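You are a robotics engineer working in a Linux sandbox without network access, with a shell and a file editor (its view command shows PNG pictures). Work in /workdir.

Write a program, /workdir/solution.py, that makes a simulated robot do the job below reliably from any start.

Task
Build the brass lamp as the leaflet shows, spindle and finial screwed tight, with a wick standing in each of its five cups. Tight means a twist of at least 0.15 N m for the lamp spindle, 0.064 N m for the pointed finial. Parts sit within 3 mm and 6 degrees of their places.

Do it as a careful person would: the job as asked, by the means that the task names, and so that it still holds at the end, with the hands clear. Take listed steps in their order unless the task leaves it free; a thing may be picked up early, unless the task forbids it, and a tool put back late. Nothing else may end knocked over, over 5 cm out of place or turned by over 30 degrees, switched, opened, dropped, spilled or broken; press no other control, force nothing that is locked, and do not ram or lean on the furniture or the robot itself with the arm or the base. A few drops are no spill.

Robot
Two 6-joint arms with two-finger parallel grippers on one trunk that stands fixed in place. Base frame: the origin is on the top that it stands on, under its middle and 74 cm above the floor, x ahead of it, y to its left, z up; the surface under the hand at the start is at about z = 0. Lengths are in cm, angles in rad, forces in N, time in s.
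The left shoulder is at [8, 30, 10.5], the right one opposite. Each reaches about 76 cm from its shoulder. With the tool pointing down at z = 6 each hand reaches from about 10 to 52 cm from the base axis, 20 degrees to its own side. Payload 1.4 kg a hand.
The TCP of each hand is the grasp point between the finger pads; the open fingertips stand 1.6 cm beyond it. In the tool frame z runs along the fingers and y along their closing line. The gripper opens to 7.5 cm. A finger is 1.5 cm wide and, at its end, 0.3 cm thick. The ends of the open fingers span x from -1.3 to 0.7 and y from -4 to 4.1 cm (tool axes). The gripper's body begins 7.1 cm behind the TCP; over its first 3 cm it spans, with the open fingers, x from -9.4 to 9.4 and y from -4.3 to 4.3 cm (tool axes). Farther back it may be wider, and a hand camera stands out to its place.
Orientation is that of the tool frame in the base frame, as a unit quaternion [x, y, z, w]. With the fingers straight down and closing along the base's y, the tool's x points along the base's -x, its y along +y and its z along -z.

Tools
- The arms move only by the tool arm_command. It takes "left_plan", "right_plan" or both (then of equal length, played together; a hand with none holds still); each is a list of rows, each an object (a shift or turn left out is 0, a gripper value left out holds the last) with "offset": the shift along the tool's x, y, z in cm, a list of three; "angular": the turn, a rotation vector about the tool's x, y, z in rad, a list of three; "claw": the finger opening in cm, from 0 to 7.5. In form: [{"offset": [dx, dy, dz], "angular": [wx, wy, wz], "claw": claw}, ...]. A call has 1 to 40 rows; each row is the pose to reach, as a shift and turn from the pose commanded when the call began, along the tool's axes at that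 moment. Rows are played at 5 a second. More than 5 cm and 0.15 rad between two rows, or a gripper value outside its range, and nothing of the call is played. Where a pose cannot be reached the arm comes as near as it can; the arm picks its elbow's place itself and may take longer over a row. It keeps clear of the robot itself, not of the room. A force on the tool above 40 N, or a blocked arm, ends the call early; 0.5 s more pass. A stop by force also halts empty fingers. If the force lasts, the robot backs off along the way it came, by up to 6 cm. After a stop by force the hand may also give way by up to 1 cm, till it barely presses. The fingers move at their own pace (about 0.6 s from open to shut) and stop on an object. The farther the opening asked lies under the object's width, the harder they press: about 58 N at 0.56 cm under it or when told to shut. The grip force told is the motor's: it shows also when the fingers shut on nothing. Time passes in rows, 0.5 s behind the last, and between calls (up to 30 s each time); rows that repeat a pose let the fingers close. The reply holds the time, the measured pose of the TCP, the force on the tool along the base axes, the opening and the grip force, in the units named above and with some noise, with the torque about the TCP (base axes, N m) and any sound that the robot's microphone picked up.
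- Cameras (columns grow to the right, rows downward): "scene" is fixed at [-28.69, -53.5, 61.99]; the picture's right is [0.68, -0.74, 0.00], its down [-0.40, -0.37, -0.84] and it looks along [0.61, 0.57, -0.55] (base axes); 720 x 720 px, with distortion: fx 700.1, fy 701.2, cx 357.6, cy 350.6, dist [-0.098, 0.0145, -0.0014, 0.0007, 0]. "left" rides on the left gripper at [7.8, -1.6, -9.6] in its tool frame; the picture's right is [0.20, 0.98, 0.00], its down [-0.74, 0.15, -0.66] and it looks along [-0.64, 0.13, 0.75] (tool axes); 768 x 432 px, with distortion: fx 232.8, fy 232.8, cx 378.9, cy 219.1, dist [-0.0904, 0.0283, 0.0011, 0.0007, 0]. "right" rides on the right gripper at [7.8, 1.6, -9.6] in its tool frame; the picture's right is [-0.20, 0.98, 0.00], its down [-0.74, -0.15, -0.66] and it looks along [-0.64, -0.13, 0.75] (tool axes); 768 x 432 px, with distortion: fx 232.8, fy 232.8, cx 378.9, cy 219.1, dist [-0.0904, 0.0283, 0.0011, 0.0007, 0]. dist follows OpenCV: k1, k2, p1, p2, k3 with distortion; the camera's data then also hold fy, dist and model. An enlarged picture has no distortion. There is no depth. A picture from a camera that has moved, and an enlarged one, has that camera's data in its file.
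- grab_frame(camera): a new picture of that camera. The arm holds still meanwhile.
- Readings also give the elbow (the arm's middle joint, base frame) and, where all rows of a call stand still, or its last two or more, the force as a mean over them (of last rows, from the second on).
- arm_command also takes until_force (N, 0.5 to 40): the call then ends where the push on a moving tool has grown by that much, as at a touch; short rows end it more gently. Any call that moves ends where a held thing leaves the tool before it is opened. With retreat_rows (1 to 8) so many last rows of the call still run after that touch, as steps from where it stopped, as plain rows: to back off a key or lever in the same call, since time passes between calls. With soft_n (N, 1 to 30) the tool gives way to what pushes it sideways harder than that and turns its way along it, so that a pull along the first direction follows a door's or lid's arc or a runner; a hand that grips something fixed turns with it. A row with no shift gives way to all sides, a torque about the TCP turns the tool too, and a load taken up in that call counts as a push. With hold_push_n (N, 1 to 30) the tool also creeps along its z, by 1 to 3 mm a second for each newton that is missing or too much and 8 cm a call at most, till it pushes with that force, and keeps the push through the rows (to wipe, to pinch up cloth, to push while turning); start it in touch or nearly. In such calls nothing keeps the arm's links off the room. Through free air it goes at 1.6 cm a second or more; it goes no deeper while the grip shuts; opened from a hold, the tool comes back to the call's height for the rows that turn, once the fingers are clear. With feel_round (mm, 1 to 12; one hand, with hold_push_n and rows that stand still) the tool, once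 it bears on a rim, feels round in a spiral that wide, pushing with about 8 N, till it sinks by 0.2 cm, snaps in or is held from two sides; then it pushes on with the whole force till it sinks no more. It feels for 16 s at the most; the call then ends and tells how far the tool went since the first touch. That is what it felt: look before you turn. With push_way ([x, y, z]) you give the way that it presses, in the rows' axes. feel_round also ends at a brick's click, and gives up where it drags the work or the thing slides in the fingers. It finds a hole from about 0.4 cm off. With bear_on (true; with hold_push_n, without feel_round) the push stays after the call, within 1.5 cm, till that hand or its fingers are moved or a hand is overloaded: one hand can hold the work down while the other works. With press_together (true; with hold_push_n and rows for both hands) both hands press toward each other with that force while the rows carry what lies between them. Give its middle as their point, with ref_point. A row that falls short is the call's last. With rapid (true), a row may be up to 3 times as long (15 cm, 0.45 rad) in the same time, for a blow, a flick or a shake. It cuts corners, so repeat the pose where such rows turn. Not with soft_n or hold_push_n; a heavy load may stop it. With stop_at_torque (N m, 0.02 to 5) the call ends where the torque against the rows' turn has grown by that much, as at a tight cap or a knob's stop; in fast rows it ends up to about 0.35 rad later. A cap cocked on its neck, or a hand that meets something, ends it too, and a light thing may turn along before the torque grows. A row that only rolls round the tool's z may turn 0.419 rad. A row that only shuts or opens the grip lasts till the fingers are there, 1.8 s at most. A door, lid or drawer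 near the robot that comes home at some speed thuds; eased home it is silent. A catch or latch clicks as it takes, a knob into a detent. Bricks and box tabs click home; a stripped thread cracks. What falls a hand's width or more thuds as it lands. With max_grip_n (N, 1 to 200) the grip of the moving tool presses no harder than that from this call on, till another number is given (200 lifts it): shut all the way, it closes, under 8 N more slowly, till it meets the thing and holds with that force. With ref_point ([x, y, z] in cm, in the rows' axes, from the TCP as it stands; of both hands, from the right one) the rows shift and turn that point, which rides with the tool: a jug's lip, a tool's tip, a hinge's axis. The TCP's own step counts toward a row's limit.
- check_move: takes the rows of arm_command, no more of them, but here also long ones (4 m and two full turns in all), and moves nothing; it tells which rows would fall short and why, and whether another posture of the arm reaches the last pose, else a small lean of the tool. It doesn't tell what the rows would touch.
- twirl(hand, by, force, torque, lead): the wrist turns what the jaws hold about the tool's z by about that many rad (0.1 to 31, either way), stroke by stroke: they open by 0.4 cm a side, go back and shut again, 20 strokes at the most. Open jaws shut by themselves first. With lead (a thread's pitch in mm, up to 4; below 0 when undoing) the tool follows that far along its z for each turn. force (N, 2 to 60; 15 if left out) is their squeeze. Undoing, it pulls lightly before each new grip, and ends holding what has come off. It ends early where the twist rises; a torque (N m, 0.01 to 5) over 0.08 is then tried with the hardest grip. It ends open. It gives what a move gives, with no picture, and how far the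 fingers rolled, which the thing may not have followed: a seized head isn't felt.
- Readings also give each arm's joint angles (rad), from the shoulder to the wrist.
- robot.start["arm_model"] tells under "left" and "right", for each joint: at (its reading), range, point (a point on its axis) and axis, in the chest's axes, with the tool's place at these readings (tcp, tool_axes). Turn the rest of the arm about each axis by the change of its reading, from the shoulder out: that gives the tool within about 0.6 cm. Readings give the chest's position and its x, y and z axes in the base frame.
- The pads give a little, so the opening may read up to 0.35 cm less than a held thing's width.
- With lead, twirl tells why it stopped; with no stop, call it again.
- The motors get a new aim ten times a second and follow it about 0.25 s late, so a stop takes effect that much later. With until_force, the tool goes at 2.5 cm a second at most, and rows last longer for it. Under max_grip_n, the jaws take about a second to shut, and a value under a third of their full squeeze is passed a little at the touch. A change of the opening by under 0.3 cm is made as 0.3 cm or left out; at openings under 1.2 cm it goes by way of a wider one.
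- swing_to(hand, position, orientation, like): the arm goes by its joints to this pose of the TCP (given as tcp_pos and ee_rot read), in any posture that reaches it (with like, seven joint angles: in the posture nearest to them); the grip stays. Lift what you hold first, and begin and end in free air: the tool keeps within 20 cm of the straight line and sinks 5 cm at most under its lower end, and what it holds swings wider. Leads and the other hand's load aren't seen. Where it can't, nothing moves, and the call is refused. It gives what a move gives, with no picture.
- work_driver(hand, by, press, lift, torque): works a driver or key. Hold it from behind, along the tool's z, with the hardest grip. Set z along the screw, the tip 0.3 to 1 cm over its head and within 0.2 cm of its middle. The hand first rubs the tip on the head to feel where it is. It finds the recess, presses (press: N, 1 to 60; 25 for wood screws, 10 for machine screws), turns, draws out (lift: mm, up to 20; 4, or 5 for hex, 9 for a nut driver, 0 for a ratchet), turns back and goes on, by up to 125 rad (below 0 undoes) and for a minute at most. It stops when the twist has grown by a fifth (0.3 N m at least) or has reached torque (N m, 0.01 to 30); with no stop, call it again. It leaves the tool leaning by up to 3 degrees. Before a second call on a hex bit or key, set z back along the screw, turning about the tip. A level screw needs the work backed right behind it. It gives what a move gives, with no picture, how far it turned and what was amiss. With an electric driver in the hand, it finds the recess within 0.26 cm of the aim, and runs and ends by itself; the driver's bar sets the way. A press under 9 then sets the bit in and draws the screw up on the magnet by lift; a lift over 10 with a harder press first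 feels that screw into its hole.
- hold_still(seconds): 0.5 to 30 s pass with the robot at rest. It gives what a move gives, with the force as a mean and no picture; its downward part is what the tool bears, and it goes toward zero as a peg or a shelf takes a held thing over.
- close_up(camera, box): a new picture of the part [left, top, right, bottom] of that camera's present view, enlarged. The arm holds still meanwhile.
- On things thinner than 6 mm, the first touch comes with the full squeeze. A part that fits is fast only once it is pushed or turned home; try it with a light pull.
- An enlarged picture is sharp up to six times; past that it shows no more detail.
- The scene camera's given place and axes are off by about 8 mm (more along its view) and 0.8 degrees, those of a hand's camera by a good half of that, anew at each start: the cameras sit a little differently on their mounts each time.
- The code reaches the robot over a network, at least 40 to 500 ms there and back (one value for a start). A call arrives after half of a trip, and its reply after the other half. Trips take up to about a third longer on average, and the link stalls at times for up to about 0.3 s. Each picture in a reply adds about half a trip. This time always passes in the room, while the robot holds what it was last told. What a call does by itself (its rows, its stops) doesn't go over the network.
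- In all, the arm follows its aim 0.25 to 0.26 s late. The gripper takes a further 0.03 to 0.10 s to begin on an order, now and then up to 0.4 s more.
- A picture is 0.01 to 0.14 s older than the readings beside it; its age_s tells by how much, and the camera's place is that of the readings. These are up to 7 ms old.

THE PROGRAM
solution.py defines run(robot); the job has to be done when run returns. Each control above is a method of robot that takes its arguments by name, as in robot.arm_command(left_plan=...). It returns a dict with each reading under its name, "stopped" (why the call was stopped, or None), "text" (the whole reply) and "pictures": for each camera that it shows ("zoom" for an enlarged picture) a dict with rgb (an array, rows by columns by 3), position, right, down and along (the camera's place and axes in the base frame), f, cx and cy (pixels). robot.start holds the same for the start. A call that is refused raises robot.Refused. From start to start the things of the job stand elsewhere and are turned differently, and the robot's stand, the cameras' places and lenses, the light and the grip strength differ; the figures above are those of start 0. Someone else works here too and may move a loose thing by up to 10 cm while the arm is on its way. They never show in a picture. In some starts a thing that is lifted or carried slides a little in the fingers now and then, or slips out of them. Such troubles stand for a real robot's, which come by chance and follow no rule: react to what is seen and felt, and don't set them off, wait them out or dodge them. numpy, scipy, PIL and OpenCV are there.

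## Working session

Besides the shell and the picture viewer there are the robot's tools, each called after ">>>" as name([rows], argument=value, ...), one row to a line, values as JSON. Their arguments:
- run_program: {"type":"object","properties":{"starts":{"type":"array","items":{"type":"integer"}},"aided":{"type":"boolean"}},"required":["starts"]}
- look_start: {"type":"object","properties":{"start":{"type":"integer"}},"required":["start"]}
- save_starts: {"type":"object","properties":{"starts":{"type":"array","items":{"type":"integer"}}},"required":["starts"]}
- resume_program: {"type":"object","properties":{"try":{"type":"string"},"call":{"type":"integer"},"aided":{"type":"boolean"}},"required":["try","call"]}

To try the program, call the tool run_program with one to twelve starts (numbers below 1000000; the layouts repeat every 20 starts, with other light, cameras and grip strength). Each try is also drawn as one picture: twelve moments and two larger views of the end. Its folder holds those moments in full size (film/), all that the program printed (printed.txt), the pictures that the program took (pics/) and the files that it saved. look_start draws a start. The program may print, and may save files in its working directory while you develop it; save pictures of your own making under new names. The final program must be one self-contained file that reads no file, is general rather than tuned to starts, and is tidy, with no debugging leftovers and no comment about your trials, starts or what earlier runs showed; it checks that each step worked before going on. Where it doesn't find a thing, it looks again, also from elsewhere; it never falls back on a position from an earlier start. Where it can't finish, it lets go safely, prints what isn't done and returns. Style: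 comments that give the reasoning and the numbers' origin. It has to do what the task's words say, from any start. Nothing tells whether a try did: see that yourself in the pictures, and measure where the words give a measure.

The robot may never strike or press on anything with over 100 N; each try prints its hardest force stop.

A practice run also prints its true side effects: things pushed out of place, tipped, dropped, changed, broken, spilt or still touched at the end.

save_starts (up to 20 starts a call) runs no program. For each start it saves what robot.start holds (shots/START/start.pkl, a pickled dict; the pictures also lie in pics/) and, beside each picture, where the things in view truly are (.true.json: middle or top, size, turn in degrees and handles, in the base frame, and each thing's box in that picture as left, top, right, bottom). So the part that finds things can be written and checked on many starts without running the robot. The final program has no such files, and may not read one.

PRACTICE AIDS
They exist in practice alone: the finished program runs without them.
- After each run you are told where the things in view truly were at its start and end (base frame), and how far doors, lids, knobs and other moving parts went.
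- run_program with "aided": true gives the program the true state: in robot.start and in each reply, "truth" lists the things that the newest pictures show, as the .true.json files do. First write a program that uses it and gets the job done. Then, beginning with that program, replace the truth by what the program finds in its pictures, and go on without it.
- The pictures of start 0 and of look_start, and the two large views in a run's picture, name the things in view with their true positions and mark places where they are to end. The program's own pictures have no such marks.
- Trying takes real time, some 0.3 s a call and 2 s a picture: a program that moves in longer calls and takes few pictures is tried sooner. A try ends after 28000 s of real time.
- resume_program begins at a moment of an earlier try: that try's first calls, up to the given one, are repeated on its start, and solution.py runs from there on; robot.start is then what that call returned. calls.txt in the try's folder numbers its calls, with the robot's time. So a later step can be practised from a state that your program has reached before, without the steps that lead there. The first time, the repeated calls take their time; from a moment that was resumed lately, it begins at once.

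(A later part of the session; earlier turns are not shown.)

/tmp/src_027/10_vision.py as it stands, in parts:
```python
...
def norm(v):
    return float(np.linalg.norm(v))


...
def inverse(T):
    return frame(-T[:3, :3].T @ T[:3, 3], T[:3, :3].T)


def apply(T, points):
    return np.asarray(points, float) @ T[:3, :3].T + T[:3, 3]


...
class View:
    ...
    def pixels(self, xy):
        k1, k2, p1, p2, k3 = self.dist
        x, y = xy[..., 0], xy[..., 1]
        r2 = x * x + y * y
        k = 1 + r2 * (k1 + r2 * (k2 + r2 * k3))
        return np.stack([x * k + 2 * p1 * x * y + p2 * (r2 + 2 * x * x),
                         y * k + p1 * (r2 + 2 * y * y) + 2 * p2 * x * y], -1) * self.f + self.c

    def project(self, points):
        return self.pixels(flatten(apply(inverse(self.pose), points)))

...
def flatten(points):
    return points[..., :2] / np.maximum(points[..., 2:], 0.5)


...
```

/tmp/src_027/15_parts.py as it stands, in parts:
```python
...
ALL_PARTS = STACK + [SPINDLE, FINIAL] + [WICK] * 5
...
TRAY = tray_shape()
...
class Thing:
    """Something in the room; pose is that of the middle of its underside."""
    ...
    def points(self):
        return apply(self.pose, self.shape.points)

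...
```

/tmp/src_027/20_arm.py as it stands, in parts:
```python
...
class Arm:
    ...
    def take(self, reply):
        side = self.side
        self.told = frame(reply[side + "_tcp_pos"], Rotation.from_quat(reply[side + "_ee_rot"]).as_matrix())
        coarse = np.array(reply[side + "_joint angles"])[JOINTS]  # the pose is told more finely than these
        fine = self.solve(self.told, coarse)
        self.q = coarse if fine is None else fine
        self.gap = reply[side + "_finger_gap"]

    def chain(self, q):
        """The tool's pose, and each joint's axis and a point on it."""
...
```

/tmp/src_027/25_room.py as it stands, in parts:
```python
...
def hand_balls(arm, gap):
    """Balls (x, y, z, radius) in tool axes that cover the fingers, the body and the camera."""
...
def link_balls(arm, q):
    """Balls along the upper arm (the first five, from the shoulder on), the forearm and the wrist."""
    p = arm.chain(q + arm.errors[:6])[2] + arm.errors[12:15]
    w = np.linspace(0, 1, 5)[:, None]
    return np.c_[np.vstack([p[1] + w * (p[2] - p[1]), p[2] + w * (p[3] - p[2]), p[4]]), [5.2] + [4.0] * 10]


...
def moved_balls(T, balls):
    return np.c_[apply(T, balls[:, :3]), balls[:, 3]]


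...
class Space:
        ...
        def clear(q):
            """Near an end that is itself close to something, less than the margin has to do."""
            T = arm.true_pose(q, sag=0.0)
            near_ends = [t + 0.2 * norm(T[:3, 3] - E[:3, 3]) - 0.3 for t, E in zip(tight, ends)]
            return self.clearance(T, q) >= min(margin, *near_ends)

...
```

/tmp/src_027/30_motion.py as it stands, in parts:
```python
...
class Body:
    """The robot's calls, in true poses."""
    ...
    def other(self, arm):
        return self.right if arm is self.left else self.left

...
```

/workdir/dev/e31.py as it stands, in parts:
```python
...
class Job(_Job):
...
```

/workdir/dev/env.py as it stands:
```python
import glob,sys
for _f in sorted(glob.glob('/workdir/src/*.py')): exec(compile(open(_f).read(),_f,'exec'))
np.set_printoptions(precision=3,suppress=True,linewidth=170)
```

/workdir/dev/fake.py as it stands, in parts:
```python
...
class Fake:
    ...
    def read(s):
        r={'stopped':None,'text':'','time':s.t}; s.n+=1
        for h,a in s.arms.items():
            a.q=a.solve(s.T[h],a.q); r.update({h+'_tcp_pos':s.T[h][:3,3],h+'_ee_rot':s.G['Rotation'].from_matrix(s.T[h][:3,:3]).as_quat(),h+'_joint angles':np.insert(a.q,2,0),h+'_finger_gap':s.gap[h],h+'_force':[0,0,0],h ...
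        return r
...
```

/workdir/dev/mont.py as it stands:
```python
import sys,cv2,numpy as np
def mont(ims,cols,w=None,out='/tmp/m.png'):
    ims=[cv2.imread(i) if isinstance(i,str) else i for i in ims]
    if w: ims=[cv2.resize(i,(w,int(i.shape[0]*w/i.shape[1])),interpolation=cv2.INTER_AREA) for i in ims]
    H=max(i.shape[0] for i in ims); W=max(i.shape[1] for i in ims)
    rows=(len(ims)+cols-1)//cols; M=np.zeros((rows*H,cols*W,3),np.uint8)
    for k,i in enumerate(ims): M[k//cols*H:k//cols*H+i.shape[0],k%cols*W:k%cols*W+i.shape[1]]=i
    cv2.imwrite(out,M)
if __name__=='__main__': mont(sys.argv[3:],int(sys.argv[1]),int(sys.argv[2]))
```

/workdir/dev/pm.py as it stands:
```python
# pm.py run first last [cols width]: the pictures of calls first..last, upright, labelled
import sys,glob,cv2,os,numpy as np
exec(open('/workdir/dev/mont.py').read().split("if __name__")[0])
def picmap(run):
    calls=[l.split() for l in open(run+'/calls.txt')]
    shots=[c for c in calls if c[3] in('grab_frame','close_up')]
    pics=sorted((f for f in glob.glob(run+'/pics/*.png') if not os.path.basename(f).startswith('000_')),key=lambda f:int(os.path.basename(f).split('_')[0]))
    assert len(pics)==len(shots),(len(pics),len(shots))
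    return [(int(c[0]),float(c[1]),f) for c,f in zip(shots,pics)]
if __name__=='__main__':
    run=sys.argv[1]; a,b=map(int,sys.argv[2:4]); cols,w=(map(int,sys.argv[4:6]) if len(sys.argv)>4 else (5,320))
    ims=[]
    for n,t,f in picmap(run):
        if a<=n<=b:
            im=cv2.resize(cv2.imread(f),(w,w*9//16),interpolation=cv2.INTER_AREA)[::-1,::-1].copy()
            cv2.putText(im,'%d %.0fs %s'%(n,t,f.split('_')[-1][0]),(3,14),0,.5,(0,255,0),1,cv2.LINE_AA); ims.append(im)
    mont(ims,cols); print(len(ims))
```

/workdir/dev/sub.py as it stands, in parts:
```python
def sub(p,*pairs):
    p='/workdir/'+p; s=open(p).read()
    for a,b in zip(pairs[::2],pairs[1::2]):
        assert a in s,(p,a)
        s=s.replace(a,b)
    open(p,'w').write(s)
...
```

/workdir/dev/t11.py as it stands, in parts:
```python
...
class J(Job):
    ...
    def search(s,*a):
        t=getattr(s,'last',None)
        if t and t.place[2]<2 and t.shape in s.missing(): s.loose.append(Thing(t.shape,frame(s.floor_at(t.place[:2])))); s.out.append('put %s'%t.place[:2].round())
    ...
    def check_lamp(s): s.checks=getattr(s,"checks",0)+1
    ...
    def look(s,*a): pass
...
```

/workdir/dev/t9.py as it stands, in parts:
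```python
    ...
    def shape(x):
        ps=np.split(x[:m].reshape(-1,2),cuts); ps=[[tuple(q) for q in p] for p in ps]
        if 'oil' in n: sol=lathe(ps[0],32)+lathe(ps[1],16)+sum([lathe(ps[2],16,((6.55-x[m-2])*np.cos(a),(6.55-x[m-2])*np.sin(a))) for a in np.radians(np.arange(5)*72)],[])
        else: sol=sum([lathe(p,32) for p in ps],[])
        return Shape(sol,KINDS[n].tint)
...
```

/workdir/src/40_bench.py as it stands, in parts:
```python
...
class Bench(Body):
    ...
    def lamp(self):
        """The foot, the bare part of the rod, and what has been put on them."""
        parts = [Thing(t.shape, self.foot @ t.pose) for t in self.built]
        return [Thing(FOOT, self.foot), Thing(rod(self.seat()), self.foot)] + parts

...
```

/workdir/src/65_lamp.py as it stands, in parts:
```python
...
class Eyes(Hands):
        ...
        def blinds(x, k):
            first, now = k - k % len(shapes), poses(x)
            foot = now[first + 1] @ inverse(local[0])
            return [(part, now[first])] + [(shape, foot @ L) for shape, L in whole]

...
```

View /tmp/m1.png

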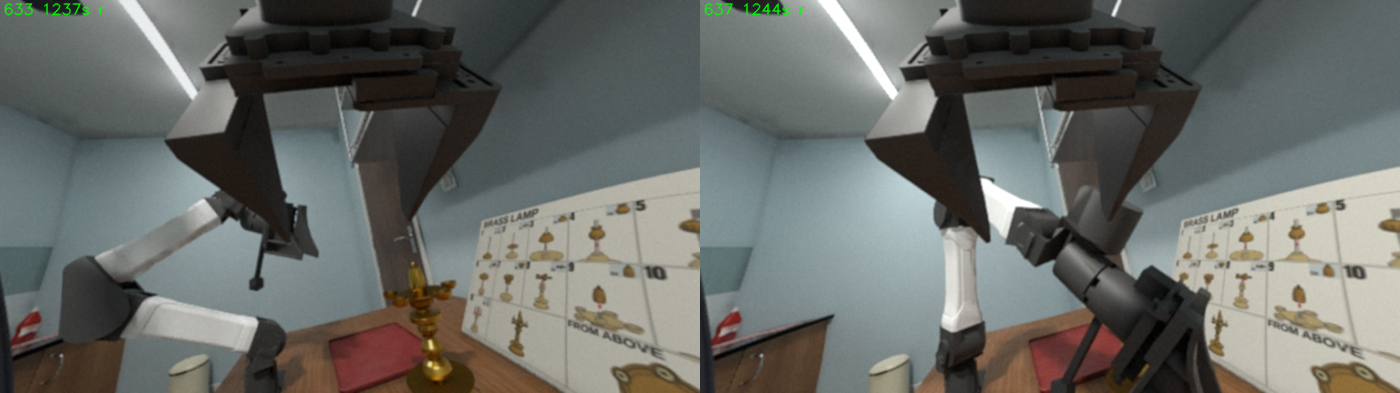

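View /tmp/m2.png

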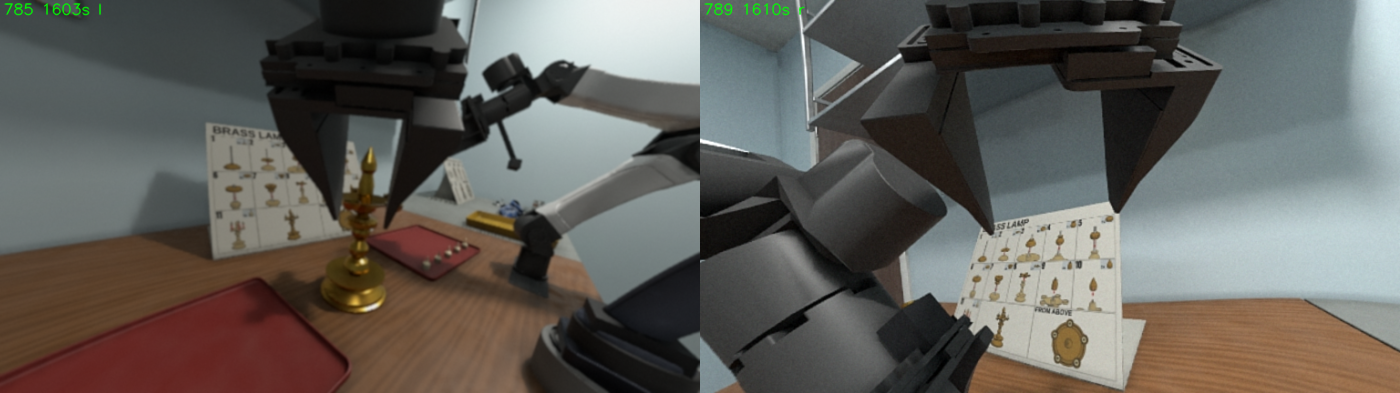

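```bash
cd /workdir && cat src/25_room.py
```

```text
# --------------------------------------------------------------------------- keeping clear
SPARE = 0.05  # rad that a joint keeps from its end, so that corrections have room
LEVERS = np.array([45.0, 45.0, 40.0, 28.0, 20.0, 12.0])  # cm that the hand moves for a rad of each joint


def hand_balls(arm, gap):
    """Balls (x, y, z, radius) in tool axes that cover the fingers, the body and the camera."""
    balls = []
    for z in (1.55, 0.9, 0.2, -0.5, -1.2, -2.0, -3.0, -4.0, -5.0, -6.0, -7.0):
        x0, x1, inner, outer = (np.interp(-z, -FINGER[:, 0], FINGER[:, k]) for k in range(1, 5))
        for w in np.linspace(0, 1, int((x1 - x0) / 1.1) + 2):
            for y in (inner, outer * w + min(outer, inner + 0.8) * (1 - w)):
                balls += [(x0 + w * (x1 - x0), side * (gap / 2 + y), z, 0.0) for side in (-1, 1)]
    half = max(4.3, gap / 2 + 3.5)
    balls += [(x, y, -7.4, 1.0) for x in np.linspace(-8.4, -0.3, 8) for y in np.linspace(1 - half, half - 1, 9)]
    balls += [(-4.4, 0, -11.5, 4.2), (-4.4, 0, -15.0, 3.6)]
    lens = arm.told_mount[:3, 3] - 1.2 * arm.told_mount[:3, 2]
    balls += [(*lens, 2.1), (9.0, lens[1], -7.5, 0.5)] + [(x, lens[1], -11.0, 1.2) for x in (1.0, 3.0, 5.0)]
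    return np.array(balls)


def link_balls(arm, q):
    """Balls along the upper arm (the first five, from the shoulder on), the forearm and the wrist."""
    p = arm.chain(q + arm.errors[:6])[2] + arm.errors[12:15]
    w = np.linspace(0, 1, 5)[:, None]
    return np.c_[np.vstack([p[1] + w * (p[2] - p[1]), p[2] + w * (p[3] - p[2]), p[4]]), [5.2] + [4.0] * 10]


def arm_solids(arm):
    """Rough solids round an arm's base, upper arm and forearm."""
    p, cube = link_balls(arm, arm.q)[[0, 4, 9], :3], 3.0 * np.array(list(itertools.product((-1, 1), repeat=3)))
    return lathe([(4.5, 0), (4.5, 13)], 12, arm.base) + [np.vstack([a + cube, b + cube]) for a, b in zip(p, p[1:])]


def moved_balls(T, balls):
    return np.c_[apply(T, balls[:, :3]), balls[:, 3]]


def ball_gap(a, b):
    return float((cdist(a[:, :3], b[:, :3]) - a[:, 3:] - b[:, 3]).min())


class Space:
    """The room as one arm has to reckon with it: upright cylinders round the solids of things, the
    trays, the table, the leaflet (posed at the middle of its lower edge, 42 cm wide and leaning back
    by 20 degrees) and the other arm."""

    def __init__(self, arm, other, low, tall, trays, leaflet, gap, load=None):
        self.arm, self.trays, self.leaflet, self.floor = arm, trays, leaflet, 0.0
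        self.hand = hand_balls(arm, gap)
        if load is not None:
            self.hand = np.vstack([self.hand, np.c_[load[::3], np.zeros(len(load[::3]))]])
        self.other = np.vstack([link_balls(other, other.q), moved_balls(other.pose, hand_balls(other, other.gap)[::2])])
        # The arms' bases, and the trunk's post between them.
        columns = [(*a.base[:2], 4.5, 0.0, 13.0) for a in (arm, other)] + [(0.0, 0.0, 7.0, 0.0, 20.0)]
        for thing in low + tall:
            for solid in thing.shape.solids:
                p = apply(thing.pose, solid)
                middle = (p.min(0) + p.max(0))[:2] / 2
                columns.append((*middle, np.linalg.norm(p[:, :2] - middle, axis=1).max(), p[:, 2].min(), p[:, 2].max()))
        self.columns = np.array(columns)
        self.tall = np.arange(len(columns), 0, -1) <= sum(len(thing.shape.solids) for thing in tall)

    def widened(self, berth, floor=0.0):
        """The same room with the tall things thicker by berth, and with the table raised to floor."""
        space = copy.copy(self)
        space.columns = self.columns + np.outer(self.tall, [0, 0, berth, -min(berth, 0.7), min(berth, 0.7)])
        space.floor = floor
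        return space

    def clearance(self, T, q):
        """The least distance from the arm, with its tool at T, to anything."""
        hand, links = moved_balls(T, self.hand), link_balls(self.arm, q)
        balls = np.vstack([hand, links[5:]])
        z, c = balls[:, 2], self.columns
        beside = cdist(balls[:, :2], c[:, :2]) - c[:, 2]
        over = np.maximum(c[:, 3] - z[:, None], z[:, None] - c[:, 4])
        away = np.where((beside > 0) & (over > 0), np.hypot(beside, over), np.maximum(beside, over)).min(1)
        local = apply(inverse(self.leaflet), balls[:, :3])
        off_leaflet = np.maximum(0.34 * z - 0.94 * local[:, 0], np.abs(local[:, 1]) - 21.0) - 0.5
        away = np.minimum(np.minimum(away, z - self.floor), off_leaflet)
        for tray in self.trays:
            local = apply(inverse(tray.pose), balls[:, :3])
            outside = (np.abs(local[:, :2]) - TRAY_HALF).max(1)
            away = np.minimum(away, np.hypot(np.maximum(outside, 0), z - TRAY_FLOOR))
            away = np.minimum(away, np.hypot(np.maximum(np.abs(outside + 0.4) - 0.4, 0), np.maximum(z - TRAY_RIM, 0)))
        return min(float((away - balls[:, 3]).min()), ball_gap(balls, self.other) - 2.0, ball_gap(hand, links[:5]))

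    def least(self, poses, hopeless=-np.inf):
        """The least clearance over tool poses, or the first under hopeless; -1 if the arm cannot take one of them."""
        least, near = np.inf, None
        for T in poses:
            near = self.arm.joints_for(T, near)
            if self.arm.spare(near) < SPARE:
                return -1.0
            least = min(least, self.clearance(T, near))
            if least < hopeless:
                break
        return least

    def routes(self, start, goal, chance, margin=2.0):
        """Free ways between two sets of joint angles, the plainest first. Going by the joints keeps
        them within their ranges, which a straight line of the tool does not."""
        arm = self.arm
        ends = [arm.true_pose(q) for q in (start, goal)]
        tight = [min(0.8 * self.clearance(T, q), self.clearance(T, q) - 0.1) for T, q in zip(ends, (start, goal))]

        def length(*way):
            return np.linalg.norm(np.diff(way, axis=0) * LEVERS, axis=1).sum()

        def clear(q):
            """Near an end that is itself close to something, less than the margin has to do."""
            T = arm.true_pose(q, sag=0.0)
            near_ends = [t + 0.2 * norm(T[:3, 3] - E[:3, 3]) - 0.3 for t, E in zip(tight, ends)]
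            return self.clearance(T, q) >= min(margin, *near_ends)

        def steps(a, b):
            return list(np.linspace(a, b, int(np.abs((b - a) * LEVERS).sum() / 1.5) + 3)[1:])

        def free(a, b):
            along = steps(a, b)
            return all(clear(q) for first in range(7) for q in along[first::7])

        def over(E, spread):
            """A posture somewhere above a pose, turned toward the arm's own direction."""
            p = E[:3, 3] + spread * np.r_[chance.normal(0, 5, 2), chance.uniform(2, 22)]
            heading = heading_of(E) + chance.uniform(0, 1) * min(spread, 1) * wrap(arm.bearing(p) - heading_of(E))
            tilt = tilt_of(E) + chance.normal(0, 0.15 * spread)
            q = arm.joints_for(frame([p[0], p[1], min(p[2], 34.0)], tool_axes(heading, tilt)))
            return None if q is None else np.clip(q, arm.range[:, 0] + 2 * SPARE, arm.range[:, 1] - 2 * SPARE)

        def shortened(way):
            if len(way) < 3:
                return way
            return way[:1] + shortened(way[next((k for k in range(len(way) - 1, 1, -1) if free(way[0], way[k])), 1):])

        if free(start, goal):
            yield [start, goal]
        firsts, lasts = ([q for q in (over(E, chance.uniform(0.3, 1)) for _ in range(16)) if q is not None] for E in ends)
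        firsts, lasts = [q for q in firsts if free(start, q)], [q for q in lasts if free(q, goal)]
        ways = [([start, a, goal], (a, goal)) for a in firsts] + [([start, b, goal], (start, b)) for b in lasts]
        ways += [([start, a, b, goal], (a, b)) for a in firsts for b in lasts]
        for way, untested in sorted(ways, key=lambda way: length(*way[0]))[:60]:
            if free(*untested):
                yield way
        # Last, two trees of free ways grow from the ends toward random postures till they meet.
        trees = [[start]] + [[start, a] for a in firsts], [[goal]] + [[goal, b] for b in lasts]
        for turn in range(300):
            aim, tips = over(ends[turn % 2], chance.uniform(0.2, 2.5)), []
            for tree in () if aim is None else trees[::1 if turn % 4 < 2 else -1]:
                way = min(tree, key=lambda way: length(way[-1], aim))
                reached = list(itertools.takewhile(clear, steps(way[-1], aim)))
                if len(reached) < 3:
                    break
                met, aim = norm(reached[-1] - aim) < 1e-9, reached[-1]
                tree.append(way + [aim])
                tips.append(tree[-1])
                if met and len(tips) == 2:
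                    out, back = tips if tips[0][0] is start else tips[::-1]
                    yield shortened(out + back[-2::-1])
```

```bash
cd /workdir && cat dev/state.py | head -50; sed -n 1,133p src/20_arm.py
```

```text
# python3 dev/state.py run : replays an old run and writes states.pkl (call -> state)
import sys,os,pickle,cv2,numpy as np
sys.path.insert(0,'/workdir/dev'); import load
run=sys.argv[1]; d=f'/workdir/runs/{run}'
log=pickle.load(open(d+'/log.pkl','rb')); files=[f['file'] for f in load.frames(run)]
class R:
    class Refused(Exception): pass
    def __init__(s):
        s.start=pickle.load(open(d+'/start.pkl','rb')); s.i=0; s.k=0
        for c,p in s.start['pictures'].items(): p['rgb']=cv2.imread(f'{d}/pics/000_{c}.png')[:,:,::-1]
    def __getattr__(s,name):
        def f(**k):
            n,_,r,p=log[s.i]; assert n==name,(s.i,n,name); s.i+=1; r=dict(r); r['pictures']={}
            for c,q in p.items(): r['pictures'][c]=dict(q,rgb=cv2.imread(files[s.k])[:,:,::-1]); s.k+=1
            return r
        return f
os.makedirs('/tmp/rp',exist_ok=True); os.chdir('/tmp/rp')
G={}; exec(open(d+'/solution.py').read(),G); rob=R(); S={}
src=open('/workdir/dev/logger.py').read(); exec(src[src.index('def _state'):src.index('#end state')],G)
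C=G['Body'].call
def call(self,name,**k):
    S[rob.i]=G['_state'](self); return C(self,name,**k)
G['Body'].call=call; G['Body'].drawn=G['Body'].shown=lambda *a:0
G['run'](rob); print(run,rob.i,len(log)); pickle.dump(S,open(d+'/states.pkl','wb'))
# --------------------------------------------------------------------------- the arms
JOINTS = [0, 1, 3, 4, 5, 6]  # the third of the seven listed joints has no range
DOWN = np.diag([-1.0, 1.0, -1.0])  # the tool pointing down, fingers closing along the base's y


def tool_axes(heading, tilt):
    """The tool leaning out of the vertical by tilt toward heading, its closing line level."""
    return rot([0, 0, heading]) @ rot([0, -tilt, 0]) @ DOWN


def heading_of(T):
    return float(np.arctan2(-T[0, 1], T[1, 1]))


def tilt_of(T):
    return float(np.arctan2(-T[2, 0], -T[2, 2]))


def wrap(angle):
    return (angle + np.pi) % (2 * np.pi) - np.pi


def nearest_rotation(matrix):
    u, _, vt = np.linalg.svd(np.asarray(matrix, float))
    return u @ vt


def camera_frame(picture):
    return frame(picture["position"], nearest_rotation(np.c_[picture["right"], picture["down"], picture["along"]]))


class Arm:
    """One arm's kinematics. 'Told' poses are those of the readings and commands. The true pose
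    differs by fixed errors of the joints, of the base and of the camera's mount (self.errors, found
    from pictures at the start), and by a little sag of each joint under the arm's weight."""

    # Expected size of the errors: joint offsets (the waist's is part of the base's), the camera's
    # shift and turn on its mount, the base's shift and turn, and the share by which the sag differs.
    SPREAD = np.r_[1e-4, [0.04] * 5, [0.35] * 3, [0.007] * 3, [1.0] * 3, [0.02] * 3, 0.5]
    WEIGHTS = np.array([1.4, 1.0, 0.45, 0.4, 0.6]) * 0.098  # links, in N m per cm of lever
    SAG = np.radians([0.0, 0.045, 0.1, 0.3, 1.2, 0.3])  # per N m; fitted to camera poses

    def __init__(self, side, start):
        model = start["arm_model"][side]
        chest = np.array(start["chest position"], float)
        self.side = side
        self.sign = 1.0 if side == "left" else -1.0
        self.at = np.array(model["at"])[JOINTS]
        self.range = np.array(model["range"])[JOINTS]
        self.range[4] += (0.15, -0.15)  # at the ends of this joint's range the wrist is singular
        self.range[2, 1] = 2.68  # with the elbow folded farther the wrist can meet the shoulder
        self.points = np.array(model["point"])[JOINTS] + chest
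        axes = np.array(model["axis"])[JOINTS]
        self.axes = axes / np.linalg.norm(axes, axis=1)[:, None]
        self.home = frame(np.array(model["tcp"]) + chest, nearest_rotation(np.array(model["tool_axes"]).T))
        self.told_mount = inverse(self.home) @ camera_frame(start["pictures"][side])
        self.errors = np.zeros(len(self.SPREAD))
        self.base = np.r_[self.points[0, :2], 0.0]
        self.take(start)
        self.aim = self.home.copy()  # the told pose last commanded
        self.meant = self.at.copy()  # the joint angles that this command was to give
        self.bias = np.zeros(6)  # how far commands lead the joints, to make up for a load

    def take(self, reply):
        side = self.side
        self.told = frame(reply[side + "_tcp_pos"], Rotation.from_quat(reply[side + "_ee_rot"]).as_matrix())
        coarse = np.array(reply[side + "_joint angles"])[JOINTS]  # the pose is told more finely than these
        fine = self.solve(self.told, coarse)
        self.q = coarse if fine is None else fine
        self.gap = reply[side + "_finger_gap"]

    def chain(self, q):
        """The tool's pose, and each joint's axis and a point on it."""
        R, t, axes, points = np.eye(3), np.zeros(3), [], []
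        for axis, point, angle in zip(self.axes, self.points, q - self.at):
            axes.append(R @ axis)
            points.append(R @ point + t)
            step = rot(axis * angle)
            t, R = t + R @ (point - step @ point), R @ step
        return frame(t, R) @ self.home, np.array(axes), np.array(points)

    def solve(self, T, q=None):
        """Joint angles of a told pose, with no regard to their ranges; None if out of reach."""
        if q is None:
            out = T[:3, 3] - 15 * T[:3, 2] - self.base
            q = np.array([np.arctan2(out[1], max(out[0], 3.0)) * self.axes[0, 2], 0.0, 1.7, 0.9, np.pi / 2, 0.0])
        for _ in range(40):
            now, axes, points = self.chain(q)
            error = np.r_[T[:3, 3] - now[:3, 3], 20 * cv2.Rodrigues(T[:3, :3] @ now[:3, :3].T)[0].ravel()]
            if norm(error) < 2e-3:
                return q
            J = np.c_[np.cross(axes, now[:3, 3] - points), 20 * axes].T
            step = np.linalg.solve(J.T @ J + 0.05 * np.eye(6), J.T @ error)
            q = q + step * min(1.0, 0.5 / np.abs(step).max())
        return None

    def sag(self, q):
        T, axes, p = self.chain(q)
        middles = np.array([(p[1] + p[2]) / 2, (p[2] + p[3]) / 2, p[4], p[5], apply(T, [-4, 0, -10])])
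        moments = [self.WEIGHTS[j - 1:] @ (middles[j - 1:] - p[j]) for j in range(1, 6)]
        return self.SAG * np.r_[0, np.sum(axes[1:] * np.cross(moments, -UP), 1)]

    def footing(self, errors):
        return shifted(turned(np.eye(4), errors[15:18], self.base), errors[12:15])

    def true_pose(self, q, errors=None, sag=None):
        errors = self.errors if errors is None else errors
        sag = self.sag(q) if sag is None else sag
        return self.footing(errors) @ self.chain(q + errors[:6] + sag * (1 + errors[18]))[0]

    def joints_for(self, T, near=None):
        """The told joint angles that put the tool truly at T; None if out of reach."""
        q = self.solve(inverse(self.footing(self.errors)) @ T, near)
        return None if q is None else q - self.errors[:6] - self.sag(q) * (1 + self.errors[18])

    def spare(self, q):
        """The least distance of joint angles to the ends of their ranges. The elbow is straight at 0.3,
        and near there its turning hardly moves the hand, so that distance counts for little."""
        return -1.0 if q is None else min((q - self.range[:, 0]).min(), (self.range[:, 1] - q).min(), (q[2] - 0.3) / 8)

    def mount(self, errors=None):
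        return self.told_mount @ nudge((self.errors if errors is None else errors)[6:12])

    @property
    def pose(self):
        return self.true_pose(self.q)

    @property
    def goal(self):
        return self.true_pose(self.meant)

    def bearing(self, point):
        return float(np.arctan2(point[1] - self.base[1], point[0] - self.base[0]))
```

```bash
cd /workdir && cat > dev/at.py <<'EOF'
# at(run, call): a Job in the state before that call (0-based count of calls done), with a robot that replays the log
import pickle,sys
exec(open('/workdir/dev/env.py').read())
exec(open('/workdir/dev/pm.py').read().split("if __name__=='__main__':\n    run=")[0])
_C={}
def load(run):
    if run not in _C:
        d=f'/workdir/runs/{run}'
        _C.clear(); _C[run]=(pickle.load(open(d+'/log.pkl','rb')),pickle.load(open(d+'/states.pkl','rb')),pickle.load(open(d+'/start.pkl','rb')),{n:f for n,t,f in picmap(d)})
    return _C[run]
class Rep:
    class Refused(Exception): pass
    def __init__(s,run,i):
        s.log,_,s.start,s.files=load(run); s.i=i
        for c,q in s.start['pictures'].items(): q['rgb']=np.zeros((432,768,3),np.uint8)
    def __getattr__(s,name):
        def f(**k):
            n,_,r,p=s.log[s.i]; assert n==name,(s.i,n,name); s.i+=1; r=dict(r)
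            r['pictures']={c:dict(q,rgb=cv2.imread(s.files[s.i])[:,:,::-1]) for c,q in p.items()}
            return r
        return f
Body.note=lambda s,*w:None
Body.drawn=Body.shown=lambda *a:None
def at(run,i):
    rob=Rep(run,i); j=Job(rob); s=load(run)[1][i]
    K={k.name:k for k in ALL_PARTS}; th=lambda t:t and Thing(K[t[0]],t[1].copy())
    last=next(l[2] for l in rob.log[i-1::-1] if 'left_tcp_pos' in l[2])
    for a in(j.left,j.right):
        a.__dict__.update(s['arms'][a.side]); a.held=th(a.held); a.take(last)
    j.foot,j.leaflet=s['foot'],s['leaflet']; j.trays=[Thing(TRAY,T) for T in s['trays']]; j.loose=[th(t) for t in s['loose']]; j.built=[th(t) for t in s['built']]
    j.worker=s['worker'] and getattr(j,s['worker'])
    return j
EOF
cat > /tmp/a.py <<'EOF'
exec(open('/workdir/dev/at.py').read())
ims=[]
for run,i in(('028_start90',636),('028_start89',788),('028_start90',632),('028_start89',784)):
    j=at(run,i); arm=getattr(j,j.robot.log[i][1]['camera']); v=j.look(arm); im=v.smooth[:,:,::-1].astype(np.uint8).copy()
    sh,P=v.blinds[1]
    for s in sh.solids:
        c=apply(P,s)
        if c[:,2].min()<1: continue
        uv=v.pixels(np.clip(flatten(c),-1.9,1.9)); cv2.polylines(im,[cv2.convexHull(uv.astype(np.int32))],True,(0,255,0),1)
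    o=j.other(arm)
    for b in np.vstack([moved_balls(o.pose,hand_balls(o,o.gap)),link_balls(o,o.q)]):
        c=apply(inverse(v.pose),b[:3])
        if b[3]>1.1 and c[2]>3: cv2.circle(im,tuple(v.pixels(flatten(c)).astype(int).tolist()),int(b[3]*v.f[0]/c[2]),(0,0,255),1)
    for t in j.lamp():
        for u in v.project(t.points[::7]): cv2.circle(im,tuple(u.astype(int).tolist()),1,(0,255,255),-1)
    ims.append(im[::-1,::-1])
    print(apply(inverse(o.pose),link_balls(o,o.q)[[9,10],:3]), o.chain(o.q)[2][3:]-o.chain(o.q)[0][:3,3])
cv2.imwrite('/tmp/m.png',np.vstack([np.hstack(ims[:2]),np.hstack(ims[2:])]))
EOF
python3 /tmp/a.py
```

```text
[[ -4.635  -0.106 -23.887]
 [ -8.655  -0.192 -16.528]] [[-9.399 11.308 19.504]
 [-4.718  4.68  17.387]
 [-4.57   4.891 12.098]]
[[ -4.641   0.511 -23.998]
 [ -8.672   0.704 -16.642]] [[-3.509  9.964 22.026]
 [-0.402  3.091 18.351]
 [-1.043  4.041 13.181]]
[[ -7.087  -4.443 -21.383]
 [ -8.3     2.082 -16.257]] [[-16.728   7.719  14.558]
 [ -8.44    8.827  13.92 ]
 [ -8.05    6.461   9.199]]
[[ -5.027   0.85  -23.128]
 [ -8.691  -0.882 -15.782]] [[-16.274  -7.679  16.454]
 [ -8.285  -5.196  15.827]
 [ -7.708  -4.328  10.627]]
```

View /tmp/m.png

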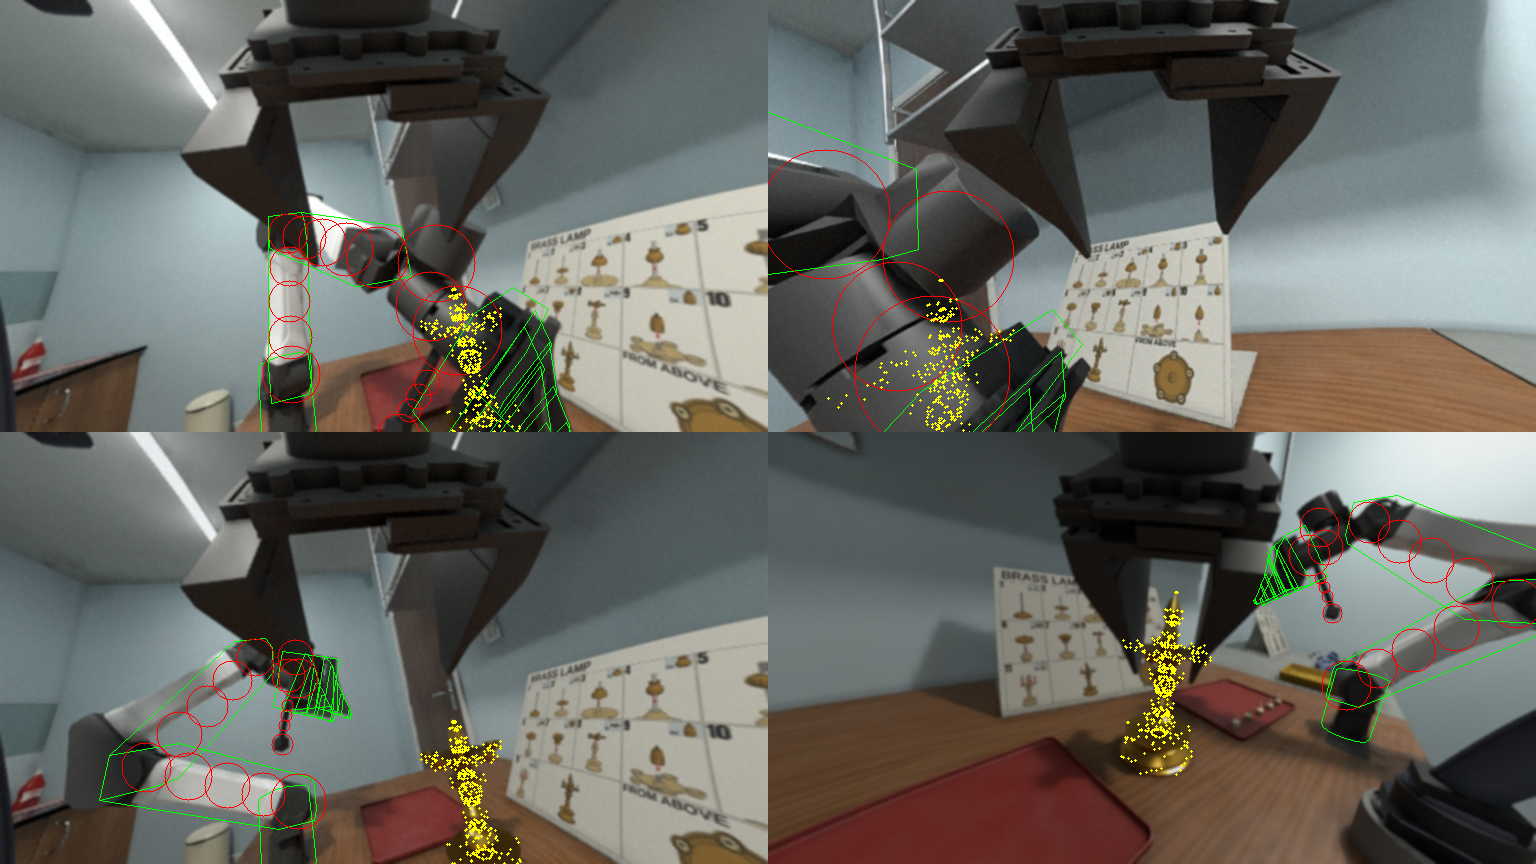

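```bash
cd /workdir && cat > /tmp/s.py <<'EOF'
exec(open('dev/sub.py').read())
sub('src/25_room.py','''    """Rough solids round an arm's base, upper arm and forearm."""
    p, cube = link_balls(arm, arm.q)[[0, 4, 9], :3], 3.0 * np.array(list(itertools.product((-1, 1), repeat=3)))
''','''    """Rough solids round an arm's base, upper arm, forearm and wrist."""
    p = np.insert(link_balls(arm, arm.q)[[0, 4, 9, 10], :3], 3, apply(arm.pose, [-4.4, 0, -12.0]), 0)
    cube = 3.0 * np.array(list(itertools.product((-1, 1), repeat=3)))
''')
EOF
python3 /tmp/s.py; cat > /tmp/a2.py <<'EOF'
exec(open('/workdir/dev/at.py').read())
Body.note=lambda s,*w:print(*w)
for run,i in(('028_start90',636),('028_start89',788),('028_start90',632),('028_start89',784)):
    j=at(run,i)
    try: j.check_lamp(); print('ok')
    except Exception as e: print('EXC',e)
EOF
python3 /tmp/a2.py; grep -n "SEATED" runs/028_start89/notes.txt | cut -c1-150
python3 - <<'EOF'
import cv2,numpy as np
fs=['028_start90/fit_0849','028_start90/fit_1179','028_start89/fit_1209','028_start90/fit_1307']
ims=[cv2.imread(f'/workdir/runs/{f}.jpg') for f in fs]
print([i.shape if i is not None else None for i in ims])
ims=[i if i.shape[1]==1536 else np.hstack([i,i*0]) for i in ims]
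cv2.imwrite('/tmp/m.png',np.vstack(ims))
EOF
```

```text
ok
ok
there right 197 0.9369072318077087 [ 0.044  0.297 -0.024]
ok
there left 220 0.8975682854652405 [ 0.269 -0.268 -0.34 ]
ok
362:860 1723s SEATED (array([-0.28, -0.08,  0.33]), 1.6) [(17.8, 52)]
366:865 1731s SEATED None [(17.8, 52)]
370:870 1738s SEATED (array([-0.15, -0.2 ,  0.38]), 1.1) [(17.8, 52)]
401:942 1861s SEATED (array([0.14, 0.1 , 0.15]), 0.4) [(17.8, 0)]
445:1022 1995s SEATED (array([0.13, 0.03, 0.13]), 0.4) [(17.8, 0), (17.8, 0)]
465:1059 2055s SEATED (array([0.13, 0.12, 0.11]), 0.6) [(17.8, 0), (17.8, 0), (17.8, 0)]
502:1136 2193s SEATED (array([-0.14,  0.11,  0.08]), 2.9) [(17.8, 0), (17.8, 0), (17.8, 0), (17.8, 0)]
535:1209 2310s SEATED (array([ 0.13, -0.06,  0.05]), 0.3) [(17.8, 0), (17.8, 0), (17.8, 0), (17.2, 83), (17.8, 0)]
538:1211 2310s SEATED (array([0.11, 0.08, 0.11]), 0.8) [(17.8, 0), (17.8, 0), (17.8, 0), (17.2, 83), (17.8, 0)]
541:1213 2310s SEATED (array([ 0.19, -0.03,  0.11]), 3.2) [(17.8, 0), (17.8, 0), (17.8, 0), (17.2, 83), (17.8, 0)]
544:1215 2310s SEATED (array([0.13, 0.12, 0.09]), 0.5) [(17.8, 0), (17.8, 0), (17.8, 0), (17.2, 83), (17.8, 0)]
547:1217 2310s SEATED (array([-0.13,  0.09,  0.07]), 2.9) [(17.8, 0), (17.8, 0), (17.8, 0), (17.2, 83), (17.8, 0)]
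[(435, 1536, 3), (435, 1536, 3), (435, 1536, 3), (435, 1536, 3)]
```

View /tmp/m.png

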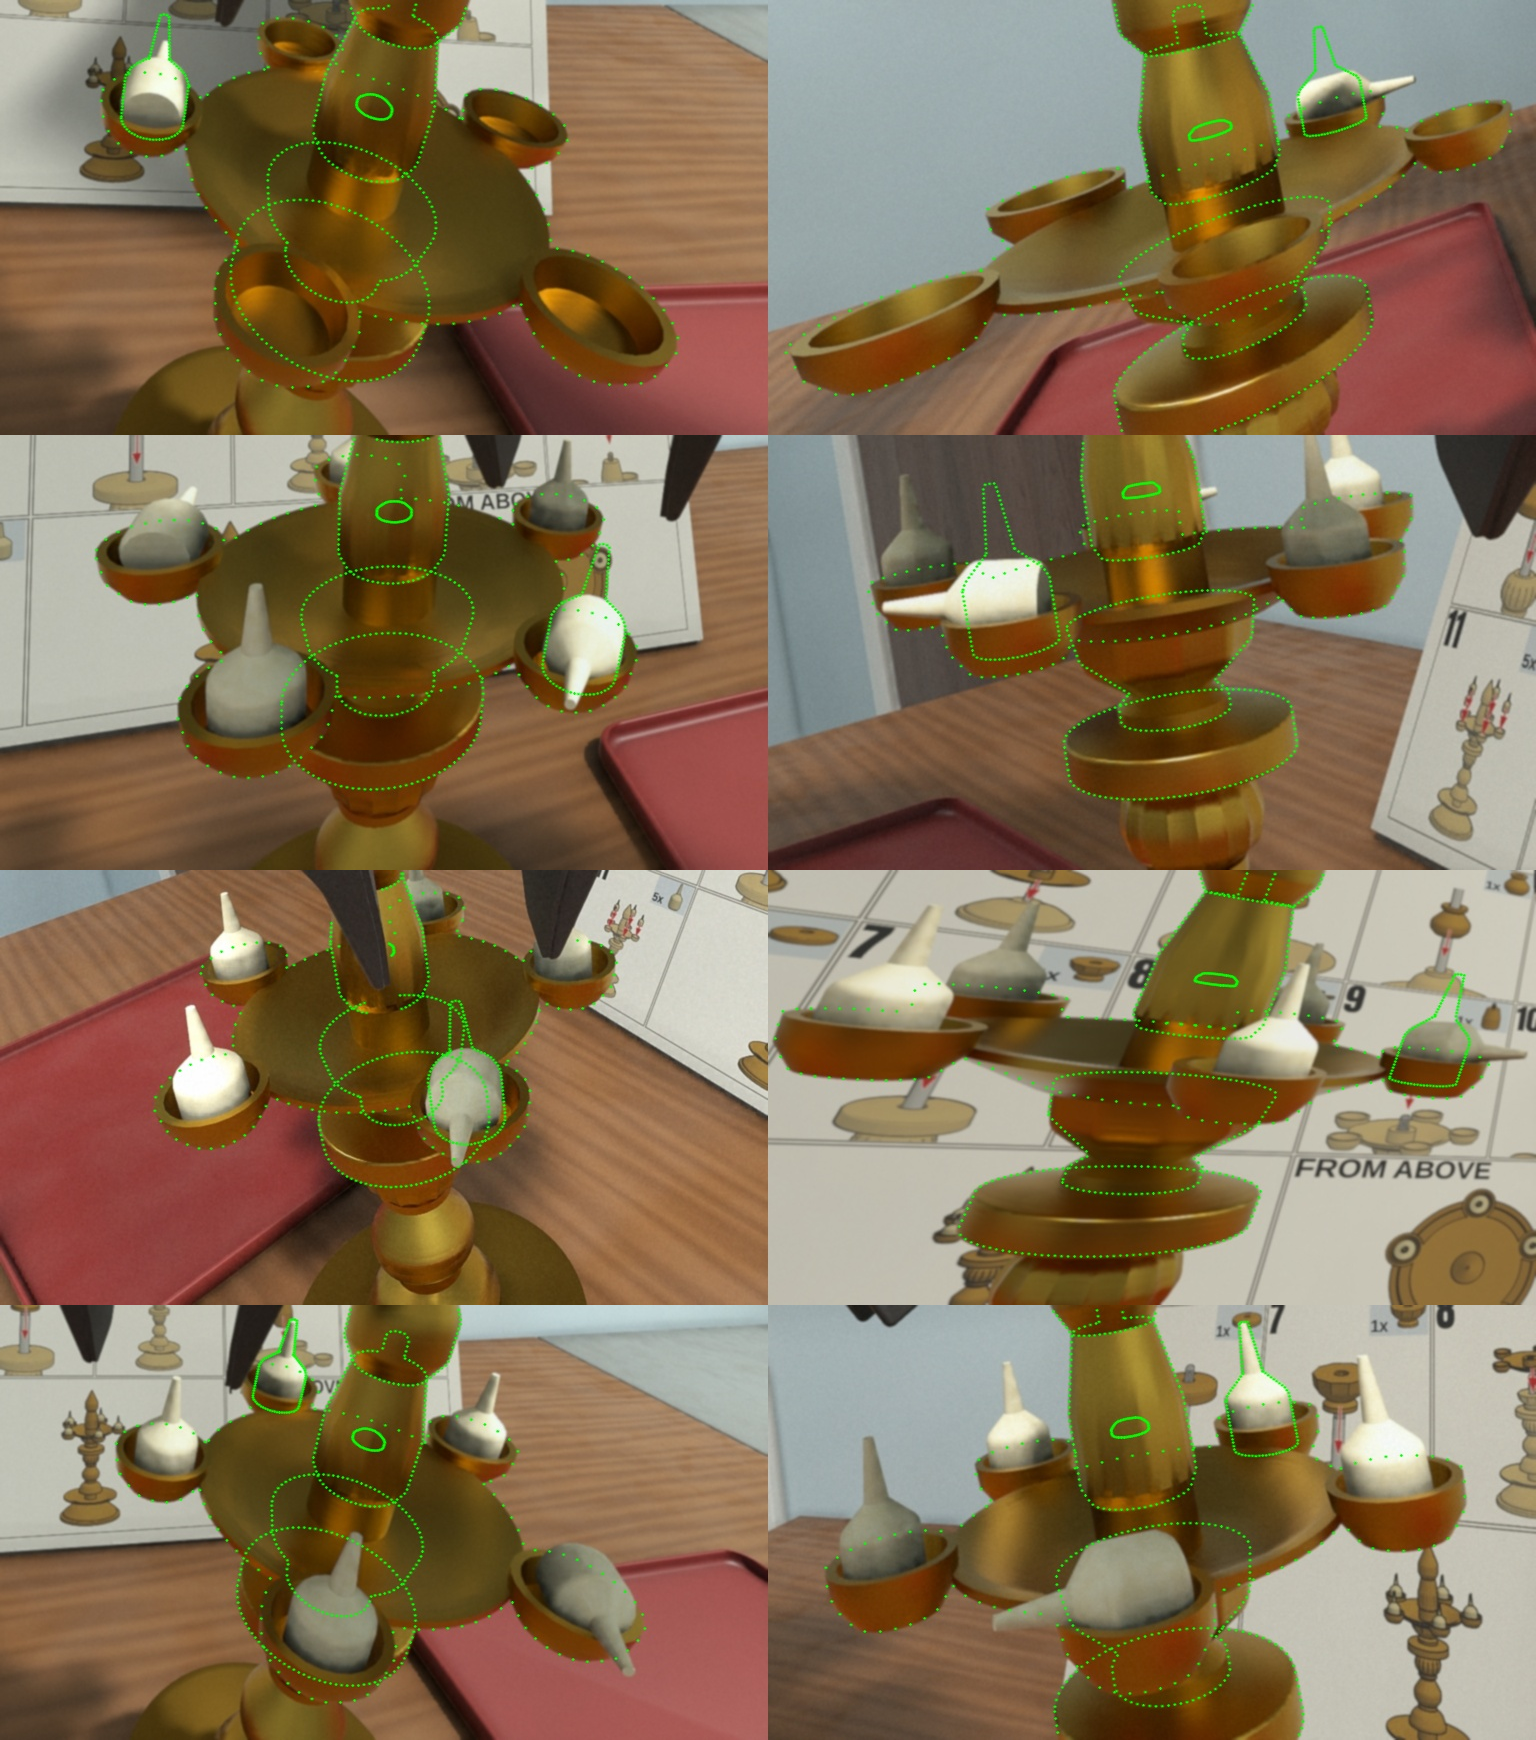

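```bash
cd /workdir && for d in runs/*; do if [ -f $d/notes.txt ] && [ -f $d/states.pkl ]; then n=$(grep -c "seated ghee" $d/notes.txt); [ $n -gt 0 ] && echo -n "$(basename $d):$n "; fi; done; echo; grep "seated ghee" runs/028_start90/notes.txt | head -3 | cut -c1-200; df -h /workdir | tail -1
```

```text
017_start27:5 020_start29:11 020_start30:9 020_start32:9 020_start33:9 020_start35:9 020_start46:10 021_start40:4 021_start47:9 021_start48:10 021_start51:9 021_start54:9 021_start56:11 021_start57:10 021_start58:9 022_start30:9 022_start38:9 022_start40:9 022_start41:10 022_start42:9 022_start43:9 022_start44:9 022_start45:9 023_start63:9 023_start66:10 023_start67:9 023_start69:9 023_start71:9 023_start73:9 023_start75:9 023_start79:9 028_start89:12 028_start90:12 
849 1729s seated ghee wick (array([36.82, 15.99, 16.5 ]), array([-0.07,  0.02,  0.22]), 0.9629729051613308)
933 1870s seated ghee wick (array([39.74, 10.76, 16.51]), array([0.04, 0.1 , 0.12]), 1.7799587518406397)
969 1930s seated ghee wick (array([30.53, 15.03, 16.46]), array([-0.01,  0.14,  0.16]), 0.38108758945055693)
/dev/vda        252G   13G   69G  16% /
```

```bash
cd /workdir && cat > dev/t35.py <<'EOF'
# dataset of wick inspections
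exec(open('/workdir/dev/at.py').read())
import re,os,glob
cases=[]
for d in sorted(glob.glob('/workdir/runs/02[0-8]*')):
    run=os.path.basename(d)
    if not os.path.exists(d+'/states.pkl') or not os.path.exists(d+'/notes.txt'): continue
    rows=[l for l in open(d+'/notes.txt') if 'seated ghee' in l]
    if not rows: continue
    try: log,S,_,_=load(run)
    except AssertionError: print('skip',run); continue
    rows=[(int(l.split()[0]),None if 'None' in l else np.array(re.search(r'array\(\[(.*?)\]',l).group(1).split(','),float)) for l in rows]
    prev=0
    for k,(n,p) in enumerate(rows):
        first=n-1
        if first-1>=prev and log[first-1][0]=='close_up' and log[first-1][1]['camera']!=log[first][1]['camera']: first-=1
        prev=n
        if first not in S: print('nostate',run,n); continue
        s=S[first]; wicks=[i for i,t in enumerate(s['built']) if t[0]=='ghee wick']
        if p is None: idx=wicks[-1] if not(run=='028_start90') else wicks[0]
        else: idx=min(wicks,key=lambda i:norm((s['foot']@s['built'][i][1])[:3,3]-p))
        tr=log[n-1][2].get('truth'); tilt=None
        if tr:
            place=(s['foot']@s['built'][idx][1])[:3,3]
            c=[(norm(np.array(u['centre'][:2])-place[:2]),u['tilt']) for u in tr if u['name']=='ghee wick' and u['centre'][2]>10]
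            if c and min(c)[0]<3: tilt=min(c)[1]
        cases.append((run,first,n-first,idx,p is not None,tilt))
pickle.dump(cases,open('/tmp/wcases.pkl','wb')); print(len(cases),[c for c in cases if not c[4] or c[5]])
EOF
python3 dev/t35.py
```

```text
298 [('020_start29', 845, 2, 13, False, 0), ('020_start46', 925, 2, 13, False, 0), ('021_start56', 758, 1, 10, False, 0), ('021_start57', 916, 2, 13, False, 0), ('023_start66', 1096, 2, 13, False, 0), ('028_start89', 858, 2, 9, True, 52), ('028_start89', 864, 1, 9, False, 52), ('028_start89', 869, 1, 9, True, 52), ('028_start89', 1207, 2, 13, True, 83), ('028_start90', 847, 2, 9, True, 85), ('028_start90', 1177, 2, 13, True, 84), ('028_start90', 1179, 2, 9, False, 85), ('028_start90', 1185, 1, 9, False, 85), ('028_start90', 1190, 1, 9, False, 85)]
```

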